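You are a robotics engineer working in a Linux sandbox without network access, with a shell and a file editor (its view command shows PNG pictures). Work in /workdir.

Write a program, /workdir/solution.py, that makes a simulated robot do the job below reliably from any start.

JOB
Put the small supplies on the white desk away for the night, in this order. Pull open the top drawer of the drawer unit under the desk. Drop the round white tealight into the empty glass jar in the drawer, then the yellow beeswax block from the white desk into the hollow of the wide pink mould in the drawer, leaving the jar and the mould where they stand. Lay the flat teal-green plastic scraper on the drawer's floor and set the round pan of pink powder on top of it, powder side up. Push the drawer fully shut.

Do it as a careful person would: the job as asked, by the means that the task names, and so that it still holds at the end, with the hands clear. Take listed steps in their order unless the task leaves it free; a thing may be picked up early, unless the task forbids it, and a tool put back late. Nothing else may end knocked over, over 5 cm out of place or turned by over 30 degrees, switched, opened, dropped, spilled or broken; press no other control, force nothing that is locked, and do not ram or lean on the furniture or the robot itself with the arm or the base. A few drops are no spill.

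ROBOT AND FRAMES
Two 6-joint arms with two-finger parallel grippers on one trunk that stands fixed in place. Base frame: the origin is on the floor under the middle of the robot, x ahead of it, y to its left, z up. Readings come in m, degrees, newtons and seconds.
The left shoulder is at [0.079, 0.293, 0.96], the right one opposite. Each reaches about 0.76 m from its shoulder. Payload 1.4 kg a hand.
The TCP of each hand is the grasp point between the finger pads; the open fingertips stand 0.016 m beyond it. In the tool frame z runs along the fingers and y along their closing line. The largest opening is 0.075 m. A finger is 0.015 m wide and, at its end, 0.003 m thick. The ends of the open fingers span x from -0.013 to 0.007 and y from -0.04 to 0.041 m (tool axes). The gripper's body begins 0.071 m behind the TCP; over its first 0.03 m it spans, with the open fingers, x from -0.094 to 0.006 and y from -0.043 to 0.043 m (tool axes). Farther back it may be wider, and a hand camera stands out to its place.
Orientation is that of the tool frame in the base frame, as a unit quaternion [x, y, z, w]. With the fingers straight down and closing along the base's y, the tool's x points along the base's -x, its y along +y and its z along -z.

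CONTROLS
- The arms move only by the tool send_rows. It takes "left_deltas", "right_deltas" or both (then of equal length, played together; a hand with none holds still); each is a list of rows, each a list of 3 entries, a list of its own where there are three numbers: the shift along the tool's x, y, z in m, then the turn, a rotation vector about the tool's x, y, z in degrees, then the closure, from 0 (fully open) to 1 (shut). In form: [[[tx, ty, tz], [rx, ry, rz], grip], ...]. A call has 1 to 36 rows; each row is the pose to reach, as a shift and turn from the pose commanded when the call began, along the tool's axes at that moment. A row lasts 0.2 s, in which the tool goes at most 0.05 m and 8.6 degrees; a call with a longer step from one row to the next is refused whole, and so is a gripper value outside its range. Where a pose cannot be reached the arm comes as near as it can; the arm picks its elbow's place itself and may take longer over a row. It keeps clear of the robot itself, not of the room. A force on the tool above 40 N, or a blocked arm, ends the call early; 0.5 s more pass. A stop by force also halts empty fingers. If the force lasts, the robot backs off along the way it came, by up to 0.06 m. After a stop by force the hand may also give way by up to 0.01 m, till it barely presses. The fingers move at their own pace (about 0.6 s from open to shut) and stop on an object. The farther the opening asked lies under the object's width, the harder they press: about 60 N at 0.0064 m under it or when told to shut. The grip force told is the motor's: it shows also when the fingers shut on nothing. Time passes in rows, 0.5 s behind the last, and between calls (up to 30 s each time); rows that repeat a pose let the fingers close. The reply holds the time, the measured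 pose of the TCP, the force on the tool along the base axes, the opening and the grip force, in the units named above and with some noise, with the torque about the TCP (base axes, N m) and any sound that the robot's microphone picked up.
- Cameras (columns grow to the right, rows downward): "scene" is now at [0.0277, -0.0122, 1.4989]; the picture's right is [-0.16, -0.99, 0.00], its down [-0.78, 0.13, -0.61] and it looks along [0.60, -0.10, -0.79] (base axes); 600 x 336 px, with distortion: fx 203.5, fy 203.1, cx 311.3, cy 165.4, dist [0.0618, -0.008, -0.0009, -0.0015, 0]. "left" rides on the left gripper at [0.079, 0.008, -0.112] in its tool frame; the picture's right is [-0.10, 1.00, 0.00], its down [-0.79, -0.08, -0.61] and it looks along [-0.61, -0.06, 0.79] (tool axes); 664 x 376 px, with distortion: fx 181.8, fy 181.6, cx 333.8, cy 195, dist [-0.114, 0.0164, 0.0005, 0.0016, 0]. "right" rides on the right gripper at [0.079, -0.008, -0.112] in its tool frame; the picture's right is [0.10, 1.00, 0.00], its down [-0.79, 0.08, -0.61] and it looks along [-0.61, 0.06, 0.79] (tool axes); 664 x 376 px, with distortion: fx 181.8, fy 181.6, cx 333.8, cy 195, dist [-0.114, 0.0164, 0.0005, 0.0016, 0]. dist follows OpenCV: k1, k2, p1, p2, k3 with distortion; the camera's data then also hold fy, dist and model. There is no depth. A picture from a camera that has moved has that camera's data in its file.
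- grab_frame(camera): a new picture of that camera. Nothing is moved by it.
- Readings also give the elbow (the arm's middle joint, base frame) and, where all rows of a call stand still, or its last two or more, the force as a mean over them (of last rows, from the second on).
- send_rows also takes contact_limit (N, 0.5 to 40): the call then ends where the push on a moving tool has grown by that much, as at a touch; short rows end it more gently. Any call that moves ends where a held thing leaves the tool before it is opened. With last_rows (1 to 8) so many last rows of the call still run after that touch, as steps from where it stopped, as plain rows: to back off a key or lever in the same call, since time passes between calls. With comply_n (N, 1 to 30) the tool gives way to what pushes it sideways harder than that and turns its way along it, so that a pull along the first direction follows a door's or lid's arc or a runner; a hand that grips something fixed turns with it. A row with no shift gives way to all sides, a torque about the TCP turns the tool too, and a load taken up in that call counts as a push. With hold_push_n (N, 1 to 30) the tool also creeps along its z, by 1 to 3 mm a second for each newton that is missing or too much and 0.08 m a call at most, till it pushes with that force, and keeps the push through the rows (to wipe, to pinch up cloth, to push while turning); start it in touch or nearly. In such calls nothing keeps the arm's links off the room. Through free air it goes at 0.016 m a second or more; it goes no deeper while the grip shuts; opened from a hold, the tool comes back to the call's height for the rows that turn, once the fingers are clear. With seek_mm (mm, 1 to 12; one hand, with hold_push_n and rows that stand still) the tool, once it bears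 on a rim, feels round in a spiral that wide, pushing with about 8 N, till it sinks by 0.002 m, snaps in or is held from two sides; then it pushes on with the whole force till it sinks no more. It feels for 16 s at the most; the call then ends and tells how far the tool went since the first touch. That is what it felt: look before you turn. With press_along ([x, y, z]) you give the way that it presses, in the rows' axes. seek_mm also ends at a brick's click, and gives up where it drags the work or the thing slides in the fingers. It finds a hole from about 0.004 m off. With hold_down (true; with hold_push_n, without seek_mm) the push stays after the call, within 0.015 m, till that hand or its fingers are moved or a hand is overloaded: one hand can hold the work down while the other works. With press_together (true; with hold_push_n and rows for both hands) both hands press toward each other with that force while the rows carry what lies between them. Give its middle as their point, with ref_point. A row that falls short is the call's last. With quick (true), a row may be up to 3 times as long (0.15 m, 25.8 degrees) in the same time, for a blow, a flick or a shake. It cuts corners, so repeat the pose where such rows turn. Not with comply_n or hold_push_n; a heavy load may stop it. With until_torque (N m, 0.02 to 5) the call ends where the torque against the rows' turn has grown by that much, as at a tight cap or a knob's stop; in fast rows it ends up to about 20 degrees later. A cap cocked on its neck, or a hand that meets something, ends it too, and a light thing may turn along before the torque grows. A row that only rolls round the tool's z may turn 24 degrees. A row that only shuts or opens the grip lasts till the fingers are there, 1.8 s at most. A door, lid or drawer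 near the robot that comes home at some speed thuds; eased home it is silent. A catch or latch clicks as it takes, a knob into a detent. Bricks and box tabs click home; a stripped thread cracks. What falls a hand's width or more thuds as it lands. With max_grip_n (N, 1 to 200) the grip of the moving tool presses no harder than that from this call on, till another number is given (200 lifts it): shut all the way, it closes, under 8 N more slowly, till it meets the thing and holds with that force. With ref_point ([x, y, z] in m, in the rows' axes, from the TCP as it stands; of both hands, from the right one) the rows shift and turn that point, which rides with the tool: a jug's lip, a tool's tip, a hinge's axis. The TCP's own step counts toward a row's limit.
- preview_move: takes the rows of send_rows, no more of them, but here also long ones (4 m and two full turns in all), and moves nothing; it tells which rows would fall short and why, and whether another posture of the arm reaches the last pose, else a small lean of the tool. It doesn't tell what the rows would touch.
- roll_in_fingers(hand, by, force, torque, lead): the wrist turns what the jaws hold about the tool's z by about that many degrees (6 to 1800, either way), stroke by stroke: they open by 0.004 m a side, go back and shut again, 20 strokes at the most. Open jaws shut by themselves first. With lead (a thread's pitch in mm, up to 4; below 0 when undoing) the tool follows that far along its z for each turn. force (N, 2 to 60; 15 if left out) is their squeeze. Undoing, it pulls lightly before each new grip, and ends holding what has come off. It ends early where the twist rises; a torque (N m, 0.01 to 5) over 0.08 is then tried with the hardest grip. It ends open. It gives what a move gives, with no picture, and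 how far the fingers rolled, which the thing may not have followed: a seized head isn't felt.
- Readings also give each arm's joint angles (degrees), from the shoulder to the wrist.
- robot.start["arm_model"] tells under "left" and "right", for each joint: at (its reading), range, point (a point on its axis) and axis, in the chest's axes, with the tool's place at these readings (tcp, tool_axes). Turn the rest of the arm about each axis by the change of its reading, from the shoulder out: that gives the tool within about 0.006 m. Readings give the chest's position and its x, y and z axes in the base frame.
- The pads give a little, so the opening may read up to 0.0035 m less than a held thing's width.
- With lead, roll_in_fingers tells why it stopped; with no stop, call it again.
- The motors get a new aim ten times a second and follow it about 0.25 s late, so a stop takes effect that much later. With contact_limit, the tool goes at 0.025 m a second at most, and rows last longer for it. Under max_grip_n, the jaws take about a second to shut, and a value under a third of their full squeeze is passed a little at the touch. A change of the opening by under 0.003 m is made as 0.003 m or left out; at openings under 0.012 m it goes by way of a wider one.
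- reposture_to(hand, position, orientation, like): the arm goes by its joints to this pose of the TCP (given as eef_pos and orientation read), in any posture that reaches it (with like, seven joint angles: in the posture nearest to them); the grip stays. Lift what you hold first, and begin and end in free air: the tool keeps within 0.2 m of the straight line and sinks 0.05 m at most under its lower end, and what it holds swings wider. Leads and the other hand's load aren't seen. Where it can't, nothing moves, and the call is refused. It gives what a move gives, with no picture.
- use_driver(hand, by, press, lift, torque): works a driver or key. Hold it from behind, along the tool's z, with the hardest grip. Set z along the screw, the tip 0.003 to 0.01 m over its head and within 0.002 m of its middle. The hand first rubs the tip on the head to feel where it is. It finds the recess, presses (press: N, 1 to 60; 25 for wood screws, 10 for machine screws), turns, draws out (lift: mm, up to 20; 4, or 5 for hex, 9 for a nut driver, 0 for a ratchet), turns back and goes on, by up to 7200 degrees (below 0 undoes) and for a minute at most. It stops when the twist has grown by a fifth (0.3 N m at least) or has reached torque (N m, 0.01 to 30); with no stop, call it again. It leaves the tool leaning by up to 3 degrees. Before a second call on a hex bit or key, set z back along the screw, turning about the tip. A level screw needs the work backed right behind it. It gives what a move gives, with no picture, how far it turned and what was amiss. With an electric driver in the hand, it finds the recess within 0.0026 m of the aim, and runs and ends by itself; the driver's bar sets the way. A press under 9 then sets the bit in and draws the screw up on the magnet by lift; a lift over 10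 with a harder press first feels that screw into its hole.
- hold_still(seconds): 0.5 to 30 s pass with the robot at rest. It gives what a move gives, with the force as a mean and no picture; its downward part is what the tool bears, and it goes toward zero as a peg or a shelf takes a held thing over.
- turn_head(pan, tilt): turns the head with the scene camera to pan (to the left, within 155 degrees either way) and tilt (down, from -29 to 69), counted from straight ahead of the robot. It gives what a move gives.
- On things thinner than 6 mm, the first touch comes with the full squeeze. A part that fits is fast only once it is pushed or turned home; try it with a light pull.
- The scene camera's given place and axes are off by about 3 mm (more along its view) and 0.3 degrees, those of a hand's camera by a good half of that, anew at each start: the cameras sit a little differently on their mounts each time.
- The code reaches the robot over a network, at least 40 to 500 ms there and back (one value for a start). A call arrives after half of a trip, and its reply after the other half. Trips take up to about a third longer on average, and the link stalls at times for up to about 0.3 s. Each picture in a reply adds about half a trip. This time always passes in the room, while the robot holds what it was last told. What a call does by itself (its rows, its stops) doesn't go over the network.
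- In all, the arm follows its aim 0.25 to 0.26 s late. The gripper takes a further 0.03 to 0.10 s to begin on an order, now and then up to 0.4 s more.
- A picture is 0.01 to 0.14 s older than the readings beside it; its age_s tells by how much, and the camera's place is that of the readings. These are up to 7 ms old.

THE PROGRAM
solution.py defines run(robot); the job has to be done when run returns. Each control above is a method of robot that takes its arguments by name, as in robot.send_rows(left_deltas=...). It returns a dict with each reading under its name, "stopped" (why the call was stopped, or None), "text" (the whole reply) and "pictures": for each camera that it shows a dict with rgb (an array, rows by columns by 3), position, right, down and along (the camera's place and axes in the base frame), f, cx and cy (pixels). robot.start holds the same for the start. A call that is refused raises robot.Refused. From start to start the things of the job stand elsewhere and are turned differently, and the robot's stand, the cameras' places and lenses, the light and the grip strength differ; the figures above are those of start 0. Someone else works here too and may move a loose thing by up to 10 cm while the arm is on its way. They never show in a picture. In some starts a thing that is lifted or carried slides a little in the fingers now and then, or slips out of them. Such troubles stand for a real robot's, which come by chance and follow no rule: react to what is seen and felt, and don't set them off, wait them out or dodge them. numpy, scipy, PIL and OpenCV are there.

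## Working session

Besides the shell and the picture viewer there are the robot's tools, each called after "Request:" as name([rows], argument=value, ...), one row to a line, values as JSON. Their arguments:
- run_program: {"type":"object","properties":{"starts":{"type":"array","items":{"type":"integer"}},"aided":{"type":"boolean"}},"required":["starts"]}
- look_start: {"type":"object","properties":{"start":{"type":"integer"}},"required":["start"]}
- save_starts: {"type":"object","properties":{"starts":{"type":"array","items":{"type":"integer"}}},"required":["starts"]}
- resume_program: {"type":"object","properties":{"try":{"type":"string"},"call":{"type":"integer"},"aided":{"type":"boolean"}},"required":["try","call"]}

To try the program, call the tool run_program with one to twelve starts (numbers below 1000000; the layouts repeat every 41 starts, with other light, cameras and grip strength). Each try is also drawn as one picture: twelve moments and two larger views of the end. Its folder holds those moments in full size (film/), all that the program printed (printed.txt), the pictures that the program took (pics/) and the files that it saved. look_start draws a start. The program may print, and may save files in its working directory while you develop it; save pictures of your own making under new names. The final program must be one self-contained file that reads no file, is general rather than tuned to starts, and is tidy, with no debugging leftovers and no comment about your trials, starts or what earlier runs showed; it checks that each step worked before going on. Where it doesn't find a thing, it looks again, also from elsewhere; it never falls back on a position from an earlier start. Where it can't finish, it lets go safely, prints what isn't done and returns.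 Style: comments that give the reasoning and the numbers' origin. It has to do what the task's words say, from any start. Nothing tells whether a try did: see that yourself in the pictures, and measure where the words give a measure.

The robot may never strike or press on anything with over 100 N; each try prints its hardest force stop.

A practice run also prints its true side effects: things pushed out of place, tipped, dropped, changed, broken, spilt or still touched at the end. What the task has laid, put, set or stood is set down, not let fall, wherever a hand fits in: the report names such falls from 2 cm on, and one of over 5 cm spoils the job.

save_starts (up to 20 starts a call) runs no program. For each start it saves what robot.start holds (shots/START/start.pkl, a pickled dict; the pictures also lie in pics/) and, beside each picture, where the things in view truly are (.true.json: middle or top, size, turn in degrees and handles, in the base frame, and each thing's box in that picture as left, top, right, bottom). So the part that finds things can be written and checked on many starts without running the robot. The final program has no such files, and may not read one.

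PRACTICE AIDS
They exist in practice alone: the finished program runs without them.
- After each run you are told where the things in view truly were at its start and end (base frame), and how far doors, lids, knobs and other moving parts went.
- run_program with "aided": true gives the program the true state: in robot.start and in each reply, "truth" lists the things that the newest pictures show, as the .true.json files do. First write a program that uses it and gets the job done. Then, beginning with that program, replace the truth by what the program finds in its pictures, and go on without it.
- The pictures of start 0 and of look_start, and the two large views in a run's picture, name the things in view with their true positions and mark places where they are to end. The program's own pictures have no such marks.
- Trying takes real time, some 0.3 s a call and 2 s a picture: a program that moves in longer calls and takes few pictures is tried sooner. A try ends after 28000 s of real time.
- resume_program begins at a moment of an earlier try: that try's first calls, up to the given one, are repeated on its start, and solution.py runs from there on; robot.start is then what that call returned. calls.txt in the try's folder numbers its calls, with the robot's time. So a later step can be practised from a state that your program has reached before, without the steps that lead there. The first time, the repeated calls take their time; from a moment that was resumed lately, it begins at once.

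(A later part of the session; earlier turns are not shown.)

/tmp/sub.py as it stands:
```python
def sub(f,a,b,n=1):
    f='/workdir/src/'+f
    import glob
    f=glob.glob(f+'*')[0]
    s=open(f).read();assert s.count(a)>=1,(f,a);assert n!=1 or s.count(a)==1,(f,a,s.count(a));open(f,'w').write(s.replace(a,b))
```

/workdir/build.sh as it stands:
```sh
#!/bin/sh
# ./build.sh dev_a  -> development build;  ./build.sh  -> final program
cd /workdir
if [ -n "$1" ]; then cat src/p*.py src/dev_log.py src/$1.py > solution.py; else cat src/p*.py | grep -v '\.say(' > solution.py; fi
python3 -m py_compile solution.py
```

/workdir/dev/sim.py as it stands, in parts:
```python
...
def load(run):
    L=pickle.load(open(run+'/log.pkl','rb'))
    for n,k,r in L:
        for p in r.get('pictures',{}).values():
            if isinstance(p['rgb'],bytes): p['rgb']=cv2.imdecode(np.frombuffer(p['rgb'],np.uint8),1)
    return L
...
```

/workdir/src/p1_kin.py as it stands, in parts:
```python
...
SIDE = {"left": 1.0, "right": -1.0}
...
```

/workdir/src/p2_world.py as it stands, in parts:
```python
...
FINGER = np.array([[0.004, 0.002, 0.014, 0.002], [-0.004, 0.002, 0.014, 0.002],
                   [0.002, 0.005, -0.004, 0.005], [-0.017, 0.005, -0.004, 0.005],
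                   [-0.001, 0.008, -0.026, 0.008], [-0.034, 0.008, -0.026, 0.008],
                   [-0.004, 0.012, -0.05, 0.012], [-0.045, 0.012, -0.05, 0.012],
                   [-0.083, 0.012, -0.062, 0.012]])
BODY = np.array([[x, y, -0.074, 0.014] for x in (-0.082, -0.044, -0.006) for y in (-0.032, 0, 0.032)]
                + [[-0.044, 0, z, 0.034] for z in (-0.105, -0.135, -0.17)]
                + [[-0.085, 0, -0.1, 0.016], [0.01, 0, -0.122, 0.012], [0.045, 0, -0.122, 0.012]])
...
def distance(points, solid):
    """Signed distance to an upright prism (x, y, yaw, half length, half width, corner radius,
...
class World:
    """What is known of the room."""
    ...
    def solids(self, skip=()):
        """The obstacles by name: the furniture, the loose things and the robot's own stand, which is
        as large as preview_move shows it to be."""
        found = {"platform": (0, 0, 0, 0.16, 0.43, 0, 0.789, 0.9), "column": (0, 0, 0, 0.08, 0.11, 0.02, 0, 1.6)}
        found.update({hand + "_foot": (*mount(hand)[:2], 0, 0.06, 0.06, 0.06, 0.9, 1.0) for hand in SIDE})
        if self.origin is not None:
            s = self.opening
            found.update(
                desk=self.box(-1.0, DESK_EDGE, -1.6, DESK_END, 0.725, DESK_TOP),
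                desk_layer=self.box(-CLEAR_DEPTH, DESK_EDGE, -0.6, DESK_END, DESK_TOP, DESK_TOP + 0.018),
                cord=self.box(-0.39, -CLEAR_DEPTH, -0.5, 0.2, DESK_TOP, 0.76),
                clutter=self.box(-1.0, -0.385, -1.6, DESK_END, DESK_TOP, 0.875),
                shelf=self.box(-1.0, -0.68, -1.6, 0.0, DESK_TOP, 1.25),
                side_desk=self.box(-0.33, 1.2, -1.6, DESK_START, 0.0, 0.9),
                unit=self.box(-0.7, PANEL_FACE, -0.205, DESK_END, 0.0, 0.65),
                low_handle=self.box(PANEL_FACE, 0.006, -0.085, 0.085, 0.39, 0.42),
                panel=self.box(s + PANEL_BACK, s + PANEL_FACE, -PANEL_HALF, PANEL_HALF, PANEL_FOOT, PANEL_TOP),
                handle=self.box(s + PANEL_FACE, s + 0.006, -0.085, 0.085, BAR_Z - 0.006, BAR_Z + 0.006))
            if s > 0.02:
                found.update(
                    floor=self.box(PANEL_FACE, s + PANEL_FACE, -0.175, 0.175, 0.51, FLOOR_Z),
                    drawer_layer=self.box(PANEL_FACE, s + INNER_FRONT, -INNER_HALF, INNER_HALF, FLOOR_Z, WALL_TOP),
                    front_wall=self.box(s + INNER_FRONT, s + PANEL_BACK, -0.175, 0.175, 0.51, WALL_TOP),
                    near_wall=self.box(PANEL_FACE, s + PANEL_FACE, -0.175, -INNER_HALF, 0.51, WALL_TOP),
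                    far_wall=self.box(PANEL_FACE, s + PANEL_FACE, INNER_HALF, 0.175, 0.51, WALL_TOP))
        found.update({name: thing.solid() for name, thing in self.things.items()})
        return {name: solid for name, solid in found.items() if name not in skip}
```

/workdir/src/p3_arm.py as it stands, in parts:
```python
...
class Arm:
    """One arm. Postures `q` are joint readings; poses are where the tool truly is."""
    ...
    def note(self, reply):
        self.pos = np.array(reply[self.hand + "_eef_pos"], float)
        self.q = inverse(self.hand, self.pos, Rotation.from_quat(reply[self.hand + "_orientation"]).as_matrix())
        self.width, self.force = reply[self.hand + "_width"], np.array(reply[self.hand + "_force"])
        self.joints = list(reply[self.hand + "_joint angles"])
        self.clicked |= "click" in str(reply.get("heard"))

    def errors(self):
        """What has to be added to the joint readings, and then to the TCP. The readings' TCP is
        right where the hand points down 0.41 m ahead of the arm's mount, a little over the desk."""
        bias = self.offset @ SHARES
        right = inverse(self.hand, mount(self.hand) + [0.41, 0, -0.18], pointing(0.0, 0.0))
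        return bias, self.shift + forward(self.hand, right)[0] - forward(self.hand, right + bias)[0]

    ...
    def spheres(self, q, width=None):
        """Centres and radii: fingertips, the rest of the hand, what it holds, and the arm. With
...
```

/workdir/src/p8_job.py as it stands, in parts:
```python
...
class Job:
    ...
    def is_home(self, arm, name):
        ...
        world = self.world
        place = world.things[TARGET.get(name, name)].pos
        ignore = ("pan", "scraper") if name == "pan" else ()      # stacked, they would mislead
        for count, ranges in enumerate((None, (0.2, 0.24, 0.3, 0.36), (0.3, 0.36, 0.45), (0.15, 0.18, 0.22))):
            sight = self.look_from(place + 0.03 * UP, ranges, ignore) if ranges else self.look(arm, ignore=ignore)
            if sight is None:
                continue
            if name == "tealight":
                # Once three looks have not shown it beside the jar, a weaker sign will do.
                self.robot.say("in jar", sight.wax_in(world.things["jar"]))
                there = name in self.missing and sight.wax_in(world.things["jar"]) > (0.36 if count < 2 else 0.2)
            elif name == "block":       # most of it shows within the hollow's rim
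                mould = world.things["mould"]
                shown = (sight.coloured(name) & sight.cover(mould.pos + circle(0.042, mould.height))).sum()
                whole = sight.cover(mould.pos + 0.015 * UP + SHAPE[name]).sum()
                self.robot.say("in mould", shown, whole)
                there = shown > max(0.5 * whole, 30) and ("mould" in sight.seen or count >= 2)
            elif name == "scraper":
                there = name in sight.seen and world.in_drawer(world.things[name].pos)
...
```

```bash
cd /workdir && cat > /tmp/w20.py <<'E'
exec(open('/workdir/dev/sim.py').read())
import os
for f in sorted(glob.glob('/workdir/runs/0[12]*/trace.txt')):
    if 'would meet' not in open(f).read() or int(f.split('runs/')[1][:3])<12: continue
    run=os.path.dirname(f);L=pickle.load(open(run+'/log.pkl','rb'));w=World();prev=None
    R=type('R',(),{'start':L[0][2]});A=[Arm(R,h,w) for h in SIDE];A[0].other,A[1].other=A[1],A[0]
    for i,(n,k,r) in enumerate(L):
        if 'would meet' in r.get('text','') and n=='send_rows':
            a=A['right_deltas' in k];a.note(r)
            if prev is not None and np.abs(a.q-prev).max()<.05: continue
            prev=a.q;c,rr=a.spheres(a.q);res=[]
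            for name,s in w.solids().items():
                g=distance(c,s)-rr
                if name in('platform',a.hand+'_foot'): g[-1]=1
                res.append((round(1000*g.min()),name,int(g.argmin())-len(c),c[g.argmin()]))
            cam=c[2*len(FINGER)+len(BODY)];g=np.linalg.norm(cam-c[-9:],axis=1)-rr[-9:]-.018
            print(run[14:],i,a.hand[0],np.round(np.degrees(a.q)),min(res,key=lambda x:x[0]),'cam',round(1000*g.min()),r['text'].split('would meet')[1][:18])
E
python3 /tmp/w20.py
```

```text
014_start11 94 l [  35.    7.  137.   47.   28. -102.] (-5, 'platform', -30, array([0.167, 0.431, 0.89 ])) cam 109  the robot's body;
014_start22 245 l [ 60.  84. 132. -33. -49.  11.] (2, 'platform', -8, array([0.155, 0.463, 0.755])) cam 98  the robot's body;
014_start22 261 l [ 58.  85. 131. -36. -49.   8.] (3, 'platform', -8, array([0.159, 0.457, 0.749])) cam 97  the robot's body;
014_start22 290 l [ 59.  83. 132. -33. -49.  10.] (2, 'platform', -8, array([0.159, 0.464, 0.756])) cam 98  the robot's body;
014_start3 223 r [-53.  84. 131. -45.  49.  -1.] (2, 'platform', -8, array([ 0.175, -0.454,  0.752])) cam 94  the robot's body;
014_start4 208 r [-51.  85. 130. -44.  48.   2.] (4, 'platform', -8, array([ 0.179, -0.449,  0.749])) cam 93  the robot's body;
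014_start4 233 r [-58.  79. 132. -32.  49.  -9.] (2, 'platform', -8, array([ 0.167, -0.471,  0.769])) cam 97  the robot's body;
014_start4 251 r [-53.  83. 131. -40.  48.  -1.] (2, 'platform', -8, array([ 0.178, -0.457,  0.755])) cam 94  the robot's body;
014_start4 262 r [-59.  78. 133. -30.  49. -10.] (3, 'platform', -8, array([ 0.164, -0.476,  0.774])) cam 98  the robot's body;
014_start4 276 r [-52.  83. 131. -42.  48.   0.] (1, 'platform', -8, array([ 0.178, -0.454,  0.754])) cam 94  the robot's body;
016_start11 112 l [ 57.  20. 137.  33. -29.  99.] (7, 'platform', -31, array([0.172, 0.445, 0.819])) cam 109  the robot's body;
016_start11 150 l [ 14.   6. 155.  16.  22. -77.] (11, 'platform', -28, array([0.183, 0.419, 0.855])) cam 106  the robot's body;
026_start38 63 r [ 64.  61.  63.  24.  52. -50.] (7, 'platform', -42, array([0.169, 0.248, 0.812])) cam 111  the robot's body;
027_start34 162 l [ -29.  -11.  151.   38.   16. -104.] (4, 'platform', -32, array([0.176, 0.217, 0.867])) cam 104  the robot's body;
027_start34 192 l [-31.   7. 152.  15.  -3.  30.] (6, 'platform', -11, array([0.184, 0.308, 0.882])) cam 97  the robot's body;
027_start34 213 l [-15. -12. 159.  21. -22.  75.] (3, 'platform', -27, array([0.175, 0.179, 0.888])) cam 106  the robot's body;
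--
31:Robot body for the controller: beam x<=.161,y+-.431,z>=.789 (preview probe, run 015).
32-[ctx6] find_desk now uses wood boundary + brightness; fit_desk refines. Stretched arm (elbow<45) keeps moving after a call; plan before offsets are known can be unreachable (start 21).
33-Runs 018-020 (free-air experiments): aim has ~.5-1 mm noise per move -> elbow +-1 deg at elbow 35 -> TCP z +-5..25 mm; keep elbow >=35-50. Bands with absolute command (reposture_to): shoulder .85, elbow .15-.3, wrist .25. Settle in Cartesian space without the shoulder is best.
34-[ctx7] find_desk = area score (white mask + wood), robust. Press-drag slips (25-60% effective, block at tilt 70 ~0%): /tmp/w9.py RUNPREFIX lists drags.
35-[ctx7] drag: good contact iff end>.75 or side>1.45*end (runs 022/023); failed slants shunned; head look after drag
```

```bash
cd /workdir && cat /tmp/t4.py; python3 /tmp/t4.py $(seq 0 39) > /tmp/plan_a.txt 2>&1; sed -i 's/"platform": (0, 0, 0, 0.16, 0.43, 0, 0.789, 0.9)/"platform": (0, 0, 0, 0.166, 0.436, 0, 0.785, 0.9)/' src/p2_world.py; python3 /tmp/t4.py $(seq 0 39) > /tmp/plan_b.txt 2>&1; diff <(sed 's/ [0-9]*s$//' /tmp/plan_a.txt) <(sed 's/ [0-9]*s$//' /tmp/plan_b.txt)
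```

```text
exec(open('/workdir/dev/sim.py').read())
def job(s):
    w,A=setup(s)
    w.things['jar']=Thing('jar',w.point(-.38,.095,FLOOR_Z));w.things['mould']=Thing('mould',w.point(-.504,-.05,FLOOR_Z));w.things['pegs']=Thing('pegs',w.point(-.155,-.108,FLOOR_Z),w.heading,SZ['pegs'])
    w.slide_to(.535);out=[];t0=time.time()
    for n in ('tealight','block','scraper','pan'):
        if n not in w.things: out.append(n+' unseen');continue
        t=w.things[n];staged=False;t.pos[2]=DESK_TOP
        for _ in range(4):
          try:
            m=plan_move(A,w,t,staged)
            if m is None:
                d=plan_drag(A,w,t,[])
                out.append(f"drag{n[0]} {d[0].hand[0]} {np.linalg.norm(d[3]):.2f} {np.abs(d[2][2]).round(2)}");t.pos=t.pos+d[3];continue
            out.append(f"{n[0]}{'' if m.final else '-stage'} {m.arm.hand[0]}{np.degrees(m.tilt):.0f}/{np.degrees(m.end_tilt):.0f}")
            t.pos=m.foot.copy();t.yaw+=m.end_heading-m.heading;staged=True
            if m.final: break
          except Trouble as e: out.append(str(e).upper());break
        if n in('tealight','block'): del w.things[n]
    return f"{s} {round(np.degrees(w.heading))} "+' | '.join(out)+' %.0fs'%(time.time()-t0)
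import multiprocessing as mp
with mp.Pool(2) as p:
    for r in p.imap(job,[int(x) for x in sys.argv[1:]] or range(40)): print(r)
12c12
< 11 -90 t l20/20 | b l40/40 | drags l 0.05 [0. 0. 1.] | s l10/10 | p l0/0
---
> 11 -90 t l20/20 | b l40/40 | drags l 0.05 [0. 0. 1.] | s l5/5 | p l-5/-5
38,39c38,39
< 37 -90 t l30/30 | b l40/40 | s l-15/-15 | p l-25/-25
< 38 -90 t r60/60 | b l40/40 | s l15/15 | p l10/10
---
> 37 -90 t l30/30 | b l40/40 | drags l 0.05 [0. 0. 1.] | s l0/0 | p l-25/-25
> 38 -90 t r60/60 | b l40/40 | s l15/15 | p l-5/-5
```

```bash
cd /workdir && cat > /tmp/e10.py <<'E'
exec(open('/tmp/sub.py').read())
sub('p8','''                # Once three looks have not shown it beside the jar, a weaker sign will do.
''','')
sub('p8','''> (0.36 if count < 2 else 0.2)''','''> 0.36''')
sub('p2','''as large as preview_move shows it to be."""''','''as large as preview_move shows it to be, and 6 mm more for the readings' errors."""''')
E
python3 /tmp/e10.py && ./build.sh dev_a; python3 -c "
import random
r=random.Random(1);L=list(range(40));r.shuffle(L)
print([l+41*r.randrange(1,20000) for l in L])"
```

```text
[742820, 313160, 464459, 310207, 294007, 617533, 389341, 28914, 559175, 747623, 134391, 249792, 398271, 162463, 447009, 672873, 567122, 682150, 255079, 407616, 381831, 789428, 670950, 678897, 528503, 791353, 46412, 645232, 326158, 543174, 556682, 232494, 493260, 737372, 503470, 116201, 589760, 683105, 145053, 219973]
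```

```bash
cd /workdir && ls && cat build.sh && wc -l src/*.py && ls runs | tail -5
```

```text
__pycache__
build.sh
dev
kin0.py
pics
runs
shots
solution.py
src
start0
t.py
tab.py
#!/bin/sh
# ./build.sh dev_a  -> development build;  ./build.sh  -> final program
cd /workdir
if [ -n "$1" ]; then cat src/p*.py src/dev_log.py src/$1.py > solution.py; else cat src/p*.py | grep -v '\.say(' > solution.py; fi
python3 -m py_compile solution.py
     6 src/dev_a.py
    47 src/dev_b.py
     6 src/dev_c.py
    35 src/dev_d.py
    31 src/dev_e.py
    51 src/dev_log.py
   134 src/p1_kin.py
   158 src/p2_world.py
   308 src/p3_arm.py
   257 src/p4_view.py
   328 src/p5_find.py
   148 src/p6_drawer.py
   192 src/p7_plan.py
   498 src/p8_job.py
  2199 total
027_start28
027_start34
027_start36
027_start37
027_start8
```

```bash
cd /workdir && cat src/p8*.py
```

```text
# --------------------------------------------------------------------- the job
GRIP_FORCE, HANDLE_FORCE, DRAG_FORCE = 25, 40, 4        # N
# Places in the desk frame (a, u) from over which a hand sees all of the desk's strip and of the open drawer.
TOUR = {DESK_TOP: ((-0.17, -0.1), (-0.17, 0.12), (-0.17, -0.35), (-0.28, 0.0), (-0.06, 0.0)),
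        FLOOR_Z: ((0.15, 0.0), (0.35, 0.0), (0.25, 0.1), (0.25, -0.1), (0.06, 0.08), (0.06, -0.08))}


class Job:
    def __init__(self, robot):
        self.robot, self.world, self.rng = robot, World(), np.random.default_rng(0)
        self.arms = [Arm(robot, hand, self.world) for hand in SIDE]
        self.arms[0].other, self.arms[1].other = self.arms[::-1]
        self.sought = list(VESSELS + SUPPLIES)      # what is looked for in each picture
        # Things whose place is in doubt, each with where it should be looked for first.
        self.missing = dict.fromkeys(self.sought)
        self.drags = []                 # where each drag began, and how the hand slanted

    # ---- moving about
    def park(self, *arms):
        for arm in arms or self.arms:
            if np.abs(arm.q - parked(arm.hand)).max() > 0.1:
                travel(arm, parked(arm.hand), self.rng)
                arm.shift = arm.shift / 2           # about half of it went with the posture

    def go(self, arm, q):
        """Take an empty hand to a posture, with the other arm out of the way. False if there is no way."""
        self.park(arm.other)
        try:
            travel(arm, q, self.rng)
        except NoWay:
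            return False
        return True

    # ---- looking
    def head_view(self, target):
        self.park()
        sight = target - np.array(self.robot.start["pictures"]["scene"]["position"])
        pan, tilt = np.degrees([np.arctan2(sight[1], sight[0]), np.arctan2(-sight[2], np.hypot(*sight[:2]))])
        self.robot.turn_head(pan=float(np.clip(pan, -100, 100)), tilt=float(np.clip(tilt, 0, 68)))
        view = View(self.robot.grab_frame(camera="scene")["pictures"]["scene"])
        view.hide_robot(self.arms)
        return view

    def hand_view(self, arm):
        arm.come_to_rest()
        return hand_view(arm, self.robot.grab_frame(camera=arm.hand)["pictures"][arm.hand])

    def levels(self, name):
        """What a thing may rest on."""
        if name in VESSELS:
            return [FLOOR_Z]
        return [DESK_TOP, FLOOR_Z] if name in self.missing else [self.world.things[name].pos[2]]

    def look(self, arm=None, target=None, ignore=()):
        """Look with a hand, or with the head at `target`, and note all that is seen. Gives the Sight,
        with the names of these things in `seen`."""
        world, view = self.world, self.hand_view(arm) if arm else self.head_view(target)
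        if arm and arm.load:
            pos, rot = arm.pose()
            view.hide_hull(pos + (arm.load.middle + arm.load.shape) @ rot.T, grow=8)
            ignore = (arm.load.thing.name,)
        sight = Sight(view, world)
        levels = {name: self.levels(name) for name in self.sought if name not in ignore}
        things, rise = sight.survey(levels, 0.01 if arm else 0.0005)
        sight.seen = set(things)
        if arm:
            things = self.align(arm, view, things, rise)
        world.things.update(things)
        for name, level in BYSTANDERS.items():
            thing = level in regions(world) and sight.bystander(name, level)
            if thing:
                world.things[name] = thing
        self.missing = {name: place for name, place in self.missing.items() if name not in things}
        self.robot.say("look", sight.seen, rise)
        return sight

    def align(self, arm, view, things, rise):
        """Where things seem to be up to 20 mm off their known places, it is the arm that is off its
        readings. Correct for that, and give those things that this view tells something new of."""
        ranges = {name: np.linalg.norm(thing.pos - view.pos) for name, thing in things.items()}
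        gaps = {name: (self.world.things[name].pos - thing.pos) * [1, 1, 0] for name, thing in things.items()
                if name in self.world.things and name not in self.missing}
        weights = {name: (0.2 / ranges[name]) ** 2 for name, gap in gaps.items() if np.linalg.norm(gap) < 0.02}
        shift = sum(weight * gaps[name] for name, weight in weights.items()) / (sum(weights.values()) + 0.25) + rise * UP
        shift = np.clip(arm.shift + shift, -0.022, 0.022) - arm.shift
        arm.shift, view.pos = arm.shift + shift, view.pos + shift
        for thing in things.values():
            thing.pos[:2] += shift[:2]
        return {name: thing for name, thing in things.items() if name not in weights or ranges[name] < 0.28}

    def look_from(self, target, ranges=(0.24, 0.2, 0.3, 0.36, 0.45), ignore=()):
        """Bring a hand's camera to where it sees `target`, and look; None if neither can."""
        arm, q = viewpoint(self.arms, target, ranges)
        if arm:
            arm.fingers(FULL_OPEN)
        return self.look(arm, ignore=ignore) if arm and self.go(arm, q) else None

    def find_desk(self):
        """Turn the head until something looks like the desk, still does when it is looked at
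        squarely, and has some of the job's things on it."""
        world = self.world
        for x, y in ((0.55, 0), (0.5, -0.3), (0.5, 0.3), (0.9, 0), (0.3, -0.5), (0.3, 0.5), (0.9, -0.5), (0.9, 0.5)):
            glimpse = find_desk(self.head_view(np.array([x, y, DESK_TOP])))
            if glimpse is None:
                continue
            target = glimpse[0] + turn(2, glimpse[1]) @ [-0.12, -0.1, DESK_TOP]
            view = self.head_view(target)
            desk = find_desk(view)
            if desk is None or np.linalg.norm(desk[0] - glimpse[0]) > 0.05 or abs(wrap(desk[1] - glimpse[1])) > rad(2):
                continue
            world.origin, world.heading = desk
            fit_desk(view, world)
            self.look(target=target)
            self.robot.say("desk", world.origin, np.degrees(world.heading), list(world.things))
            if len(world.things) >= 2:
                return
            world.origin, world.things, self.missing = None, {}, dict.fromkeys(self.sought)
        raise Trouble("the desk is not in sight")

    def search(self, name):
        """If a thing is missing, look for it: where it was last, then with the head, then all over.
        False if it is nowhere on the desk or on the drawer's floor."""
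        if name not in self.missing:
            return True
        world, levels, near = self.world, self.levels(name), self.missing[name]
        if near is not None:
            self.look_from(near)
            levels.sort(key=lambda level: abs(level - near[2]))
        for ranges in ((0.26, 0.22, 0.32, 0.38, 0.45), (0.17, 0.2, 0.24, 0.3, 0.4)):
            for level in levels:
                if name in self.missing:
                    self.look(target=world.point(*TOUR[level][0], level))
                for place in TOUR[level]:
                    if name in self.missing:
                        self.look_from(world.point(*place, level), ranges)
        return name not in self.missing

    def locate(self, name):
        if not self.search(name):
            raise Trouble("the %s is nowhere to be seen" % name)

    def home_in(self, arm, name, aim, skip, touch):
        """Look at a thing from near the pose that `aim` makes of it, until two looks agree to 5 mm.
        Gives that pose, or None if the thing has gone or the plan no longer suits."""
        (pos, rot), readings, blind = aim(), [], []
        planned = pos
        for count in range(7):
            sight, thing = self.look(arm), self.world.things[name]
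            if name not in sight.seen:
                blind.append(arm.pose()[0])
                if len(blind) > 2 + len(readings):
                    break
            elif count or sight.in_sight(thing.outline(0.002) + 0.001 * UP).mean() > 0.9:     # else a better view comes
                pos, rot = aim()
                if np.linalg.norm(pos - planned) > 0.03 or not arm.can_reach(pos, rot, skip + LAYERS, touch):
                    return None
                reading = forward(arm.hand, arm.solve(pos, rot))[0]
                if any(np.linalg.norm(reading - earlier) < 0.005 for earlier in readings):
                    return pos, rot
                readings.append(reading)
            arm.move(look_spot(arm, sight.view, thing, pos, rot, blind), rot)
        self.missing[name] = thing.pos
        arm.barred.append(arm.solve(pos, rot))      # if it is still there, come at it in another way
        return None

    # ---- the drawer
    def slide_drawer(self, goal):
        world, out = self.world, self.world.axes[:, 0]
        for _ in range(8):
            self.park()
            arm, pos, rot, stop = plan_slide(self.arms, world, goal)
            self.robot.say("slide", arm.hand, pos, rot[:, 2], stop)
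            arm.fingers(DRAWER_JAW)
            if not self.go(arm, arm.solve(pos - STAND_OFF * rot[:, 2], rot)):
                continue
            error = find_front(self.hand_view(arm), world)
            arm.shift[2] -= error[2]
            aim = pos + error * [1, 1, 0]
            if slack(arm.solve(aim, rot)) < 0:      # now that the arm's errors are better known
                arm.barred.append(arm.solve(pos, rot))
                continue
            arm.move(aim - 0.025 * rot[:, 2], rot)
            arm.settle(aim - 0.025 * rot[:, 2], 0.003)
            arm.move(aim, rot, 0.06, free=False)
            arm.fingers(0, force=HANDLE_FORCE)
            self.robot.say("held", arm.width, error, arm.pose()[0] - aim)
            if abs(arm.width - BAR_WIDTH) < 0.004:
                self.haul(arm, rot, stop, stop == goal)
            arm.fingers(DRAWER_JAW)
            left_at = arm.pose()[0]
            arm.move(left_at - STAND_OFF * rot[:, 2], rot)
            # The bar should have stayed where the fingers left it.
            drift = (find_front(self.hand_view(arm), world) + world.point(world.opening, 0, 0) + 0.002 * rot[:, 2] - left_at) @ out
            self.robot.say("drift", drift)
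            if world.opening == goal and goal == 0 and drift > 0.015:
                world.slide_to(drift)
            if world.opening == goal:
                return
        raise Trouble("the drawer does not go all the way")

    def haul(self, arm, rot, stop, to_end):
        """Take the drawer, held by its bar, to the opening `stop`. Its friction holds the soft arm back
        by up to 25 mm, so toward its end the command is edged on until the hand goes no farther, twice
        in a row or against 20 N (the runners take about 8), or the catch clicks, 1 mm from shut."""
        world = self.world
        first, way, barred = arm.pose()[0], np.sign(stop - world.opening) * world.axes[:, 0], len(arm.barred)
        arm.clicked = False
        arm.move(first + (abs(stop - world.opening) - 0.015 * to_end) * way, rot, 0.1, free=False)
        stalls = 0
        for _ in range(14 if to_end else 0):
            before, clicked = arm.pos, stop == 0 and arm.clicked
            went_on = arm.nudge((0.003 if clicked else 0.008) * way) and (arm.pos - before) @ way > 0.003
            stalls = 2 if clicked else 0 if went_on else 2 if -arm.force @ way > 20 else stalls + 1
            if stalls == 2:
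                break
        if abs(arm.width - BAR_WIDTH) > 0.004:
            raise Trouble("the drawer's handle slipped out of the fingers")
        # Under this load the readings run some 8 mm ahead of the hand.
        reached = world.opening + (arm.pose()[0] - first - 0.008 * way) @ world.axes[:, 0]
        at_end = stalls == 2 and abs(reached - stop) < 0.035 and len(arm.barred) == barred
        world.slide_to(stop if at_end else np.clip(reached, 0.013, TRAVEL - 0.013))
        self.robot.say("opening", world.opening, reached, stalls, arm.width)
        arm.move(arm.pose()[0] - 0.003 * way, rot, free=False)      # ease off before letting go

    def open_drawer(self):
        for arm in self.arms:
            arm.anchor()
        self.find_desk()
        for arm in self.arms:           # a first picture tells how far each hand is off its readings
            self.hand_view(arm)
        self.slide_drawer(TRAVEL)
        self.look(target=self.world.point(0.2, 0.0, FLOOR_Z))
        # The robot's stand and the desk hide part of the drawer from the head.
        for place in TOUR[FLOOR_Z][:2]:
            self.look_from(self.world.point(*place, FLOOR_Z), (0.3, 0.26, 0.36, 0.45))
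        for name in VESSELS:
            self.locate(name)

    def shut_drawer(self):
        self.slide_drawer(0.0)
        self.park()

    # ---- moving things
    def put(self, name):
        """Bring a thing home, in as many moves as it takes."""
        staged, doubts = False, 0
        for _ in range(20):
            for needed in (TARGET.get(name), name):
                self.locate(needed)
            thing = self.world.things[name]
            try:
                move = plan_move(self.arms, self.world, thing, staged)
                if move is None:
                    self.drag(thing)
                    continue
            except NoWay:
                doubts += 1
                if doubts > 2:
                    raise
                self.start_afresh(name)
                continue
            self.robot.say("move", name, move.arm.hand, np.degrees([move.tilt, move.end_tilt, move.heading, move.end_heading]), move.foot, move.final)
            try:
                move = self.pick(move) and self.deliver(move)
                staged = staged or bool(move)
                maybe_home = move and move.final
            except Slipped:
                self.robot.say("SLIPPED")
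                maybe_home = self.recover(move.arm, name)
            if maybe_home and self.is_home(move.arm, name):
                if name != "scraper":
                    self.sought.remove(name)
                    self.world.things.pop(name, None)
                return
        raise Trouble("the %s could not be put in its place" % name)

    def start_afresh(self, name):
        """What seems out of reach may only have been seen wrongly: forget the arms' corrections, and
        let the head take a new look."""
        self.robot.say("AFRESH")
        self.park()
        for arm in self.arms:
            arm.shift, arm.barred = np.zeros(3), []
        for doubtful in {name, TARGET.get(name, name)}:
            self.missing[doubtful] = self.world.things[doubtful].pos
            self.look(target=self.missing[doubtful])

    def pick(self, move):
        """Take the thing and lift it. False if it was not where it was expected or was not caught."""
        arm, name = move.arm, move.thing.name

        def aim():
            thing = self.world.things[name]
            turned = 0 if thing.round else wrap(thing.yaw - move.thing.yaw, np.pi)
            return grasp(thing, thing.pos, move.heading + turned, move.tilt)

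        pos, rot = aim()
        across = move.thing.round or abs(np.sin(move.heading - move.thing.yaw)) < 0.5
        width = move.thing.width if across else move.thing.length
        jaws = np.linspace(FULL_OPEN, width + 0.014, 4)         # the widest that the neighbours allow
        gaps = [min(arm.clearance(arm.solve(pos, rot), jaw, (name,) + LAYERS, SUPPORTS), 0.006) for jaw in jaws]
        arm.fingers(jaws[np.argmax(gaps)])
        if not self.go(arm, arm.solve(self.world.above(pos), rot)):
            return False
        found = self.home_in(arm, name, aim, (name,), SUPPORTS)
        if found is None:
            self.back_off(arm)
            return False
        pos, rot = found
        self.lower(arm, pos, rot, feel=TIP_HEIGHT[name] == 0)
        arm.fingers(0, force=GRIP_FORCE)
        self.robot.say("grip", arm.width, width, arm.pose()[0] - pos)
        # The block may have fallen on its side.
        if abs(arm.width - width) < 0.005 or name == "block" and arm.width > 0.012:
            move.thing, move.heading = self.world.things.pop(name), heading_of(rot)
            arm.load = Load(move.thing, arm)
        else:
            arm.fingers(jaws[np.argmax(gaps)])
        arm.move(self.world.above(pos), rot)
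        return arm.load is not None

    def lower(self, arm, pos, rot, feel):
        """Come down to a pose by sight, or for the last 4 mm by `feel`, to where the hand is borne."""
        arm.move(self.world.above(pos, 0.008), rot, 0.05)
        arm.settle(self.world.above(pos, 0.008), 0.002)
        arm.move(pos + 0.004 * feel * UP, rot, 0.05, free=False)
        arm.settle(pos + 0.004 * feel * UP)
        if feel:
            arm.bear_down(0.025)
            self.robot.say("borne", arm.pose()[0] - pos)

    def back_off(self, arm):
        """Rise out of the layers of things, if there is room."""
        pos, rot = arm.pose()
        spot = self.world.above(pos - 0.025 * UP)
        if arm.clearance(arm.q) < 0.008 and arm.clearance(arm.solve(spot, rot), skip=LAYERS) > 0:
            arm.move(spot, rot)

    def deliver(self, move):
        """Set the load down as planned, or as planned anew if things have moved. If its place cannot be
        found, it goes back to where it was. Gives the move that was made."""
        for _ in range(3):
            with suppress(NoWay):
                if self.place(move):
                    return move
            self.back_off(move.arm)
            if TARGET.get(move.thing.name) in self.missing:
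                break
            move = plan_move(self.arms, self.world, move.thing, True, move) or move
        return self.put_back(move.arm)

    def put_back(self, arm):
        load = arm.load
        move = Move(arm, load.thing, load.tilt, load.heading, load.thing.pos, load.tilt, load.heading, False)
        self.place(move, anyhow=True)
        return move

    def place(self, move, anyhow=False):
        """Carry the load to the move's end and let go. False, with the load still held, if that place
        turns out to be elsewhere or taken."""
        arm, thing, world = move.arm, move.thing, self.world
        target = TARGET.get(thing.name) if move.final else None
        skip, touch = home(world, thing)[1:] if move.final else ((), SUPPORTS)

        def aim():
            foot = home(world, thing)[0][0] if target else move.foot
            pos, rot = grasp(thing, foot, move.end_heading, move.end_tilt)
            pos[:2] = (foot - rot @ arm.load.middle)[:2]
            if thing.name == "tealight":
                # From a flat angle its size makes it seem farther off than it is, and the jar's nearer. Against
                # known places, the two add up to -4 mm for an upright hand and to 14 mm at a tilt of 65 degrees.
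                pos += (0.0272 - 0.0315 * np.cos(move.end_tilt)) * turn(2, move.end_heading)[:, 0]
            if thing.name == "block":   # the lower end of a leaning block hangs deeper
                pos[2] += thing.length / 2 * np.sin(abs(move.end_tilt - move.tilt))
            return pos, rot

        pos, rot = aim()
        carry(arm, world.above(pos), move.end_heading, move.end_tilt, self.rng)
        if target:
            found = self.home_in(arm, target, aim, skip, touch)
            if found is None:
                return False
            pos, rot = found
        else:
            self.look(arm)
            if not anyhow and (room_at(world, thing, move.foot) < 0.003 or not arm.can_reach(pos, rot, LAYERS, touch)):
                return False
        arm.move(world.above(pos, 0.025), rot)
        self.lower(arm, pos, rot, feel=target is None)
        self.robot.say("release", arm.width, arm.pose()[0] - pos)
        arm.load = None
        # The jar's mouth leaves the fingers 4 mm on either side.
        arm.fingers(arm.width + (0.008 if target in VESSELS else 0.014))
        foot = home(world, thing)[0][0] if target else move.foot
        self.missing[thing.name] = foot
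        if not target:
            world.things[thing.name] = Thing(thing.name, foot, thing.yaw + move.end_heading - move.heading)
        arm.move(self.world.above(pos), rot)
        arm.fingers(FULL_OPEN)
        if not move.final:
            self.look(arm)
        return True

    def recover(self, arm, name):
        """After a slip: note where to look for the thing. True if it may have fallen into its vessel."""
        arm.fingers(FULL_OPEN)
        pos = arm.pose()[0]
        over_desk = self.world.local(pos)[0] < DESK_EDGE and pos[2] > DESK_TOP
        self.missing[name] = np.r_[pos[:2], DESK_TOP if over_desk else FLOOR_Z]
        self.back_off(arm)
        return TARGET.get(name) in VESSELS and np.linalg.norm((self.world.things[TARGET[name]].pos - pos)[:2]) < 0.06

    def is_home(self, arm, name):
        """Whether a look shows the thing in its place: from where the hand is, or else from elsewhere."""
        world = self.world
        place = world.things[TARGET.get(name, name)].pos
        ignore = ("pan", "scraper") if name == "pan" else ()      # stacked, they would mislead
        for count, ranges in enumerate((None, (0.2, 0.24, 0.3, 0.36), (0.3, 0.36, 0.45), (0.15, 0.18, 0.22))):
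            sight = self.look_from(place + 0.03 * UP, ranges, ignore) if ranges else self.look(arm, ignore=ignore)
            if sight is None:
                continue
            if name == "tealight":
                self.robot.say("in jar", sight.wax_in(world.things["jar"]))
                there = name in self.missing and sight.wax_in(world.things["jar"]) > 0.36
            elif name == "block":       # most of it shows within the hollow's rim
                mould = world.things["mould"]
                shown = (sight.coloured(name) & sight.cover(mould.pos + circle(0.042, mould.height))).sum()
                whole = sight.cover(mould.pos + 0.015 * UP + SHAPE[name]).sum()
                self.robot.say("in mould", shown, whole)
                there = shown > max(0.5 * whole, 30) and ("mould" in sight.seen or count >= 2)
            elif name == "scraper":
                there = name in sight.seen and world.in_drawer(world.things[name].pos)
            else:                       # the pan's middle is over the scraper's flat part
                scraper = world.things["scraper"]
                fit = sight.find(name, FLOOR_Z + scraper.height)
                top = None if fit is None else fit[:3] + SIZE[name][2] * UP
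                off = 1.0 if fit is None else np.linalg.norm(
                    (sight.view.meet(sight.view.project(top), FLOOR_Z + scraper.height + SIZE[name][2]) - scraper.pos)[:2])
                self.robot.say("on scraper", off)
                there = off < 0.013
            if there:
                self.missing.pop(name, None)
                return True
        # On its edge the tealight does not match its drawing; it is in the jar if it is nowhere else.
        if name != "tealight" or self.search(name):
            return False
        print("The tealight cannot be made out in the jar, but it is neither on the desk nor beside the jar.")
        return True

    def drag(self, thing):
        """Draw a thing nearer under the shut fingertips."""
        failed = [up for start, up in self.drags if np.linalg.norm(start - thing.pos) < 0.025]
        arm, planned, rot, shift = plan_drag(self.arms, self.world, thing, failed)
        self.robot.say("drag", thing.name, arm.hand, planned, rot[:, 2], shift)
        arm.fingers(0.0)
        if not self.go(arm, arm.solve(self.world.above(planned), rot)):
            return
        found = self.home_in(arm, thing.name, lambda: (planned + self.world.things[thing.name].pos - thing.pos, rot),
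                             (thing.name,), SUPPORTS)
        if found is None:
            return self.back_off(arm)
        self.lower(arm, found[0], rot, feel=True)
        arm.move(np.r_[(found[0] + shift)[:2], arm.pose()[0][2]], rot, 0.06, free=False, press=DRAG_FORCE)
        arm.move(self.world.above(arm.pose()[0]), rot)
        thing = self.world.things[thing.name]
        self.drags.append((thing.pos, rot[2]))
        thing.pos = self.missing[thing.name] = thing.pos + 0.7 * shift      # it lags or is left behind
        self.look(target=thing.pos)

    def let_go(self):
        """After a failure: put a load back where it was, or else down where the hand is, and stand clear."""
        def release():
            if arm.load:
                arm.bear_down(0.3)
            arm.load = None
            arm.fingers(arm.width + 0.02)

        for arm in self.arms if self.world.origin is not None else ():
            for attempt in (lambda: arm.load and self.put_back(arm), release, lambda: self.back_off(arm), lambda: self.park(arm)):
                with suppress(Trouble, Slipped, self.robot.Refused):
                    attempt()


def run(robot):
    job = Job(robot)
    steps = [("pull the drawer open", job.open_drawer),
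             ("drop the tealight into the jar", lambda: job.put("tealight")),
             ("drop the beeswax block into the mould", lambda: job.put("block")),
             ("lay the scraper in the drawer", lambda: job.put("scraper")),
             ("set the pan on the scraper", lambda: job.put("pan")),
             ("push the drawer shut", job.shut_drawer)]
    for index, (_, step) in enumerate(steps):
        try:
            step()
        except (Trouble, robot.Refused) as trouble:
            job.let_go()
            print("Stopped because %s. Not done: %s." % (trouble, "; ".join(text for text, _ in steps[index:])))
            return
```

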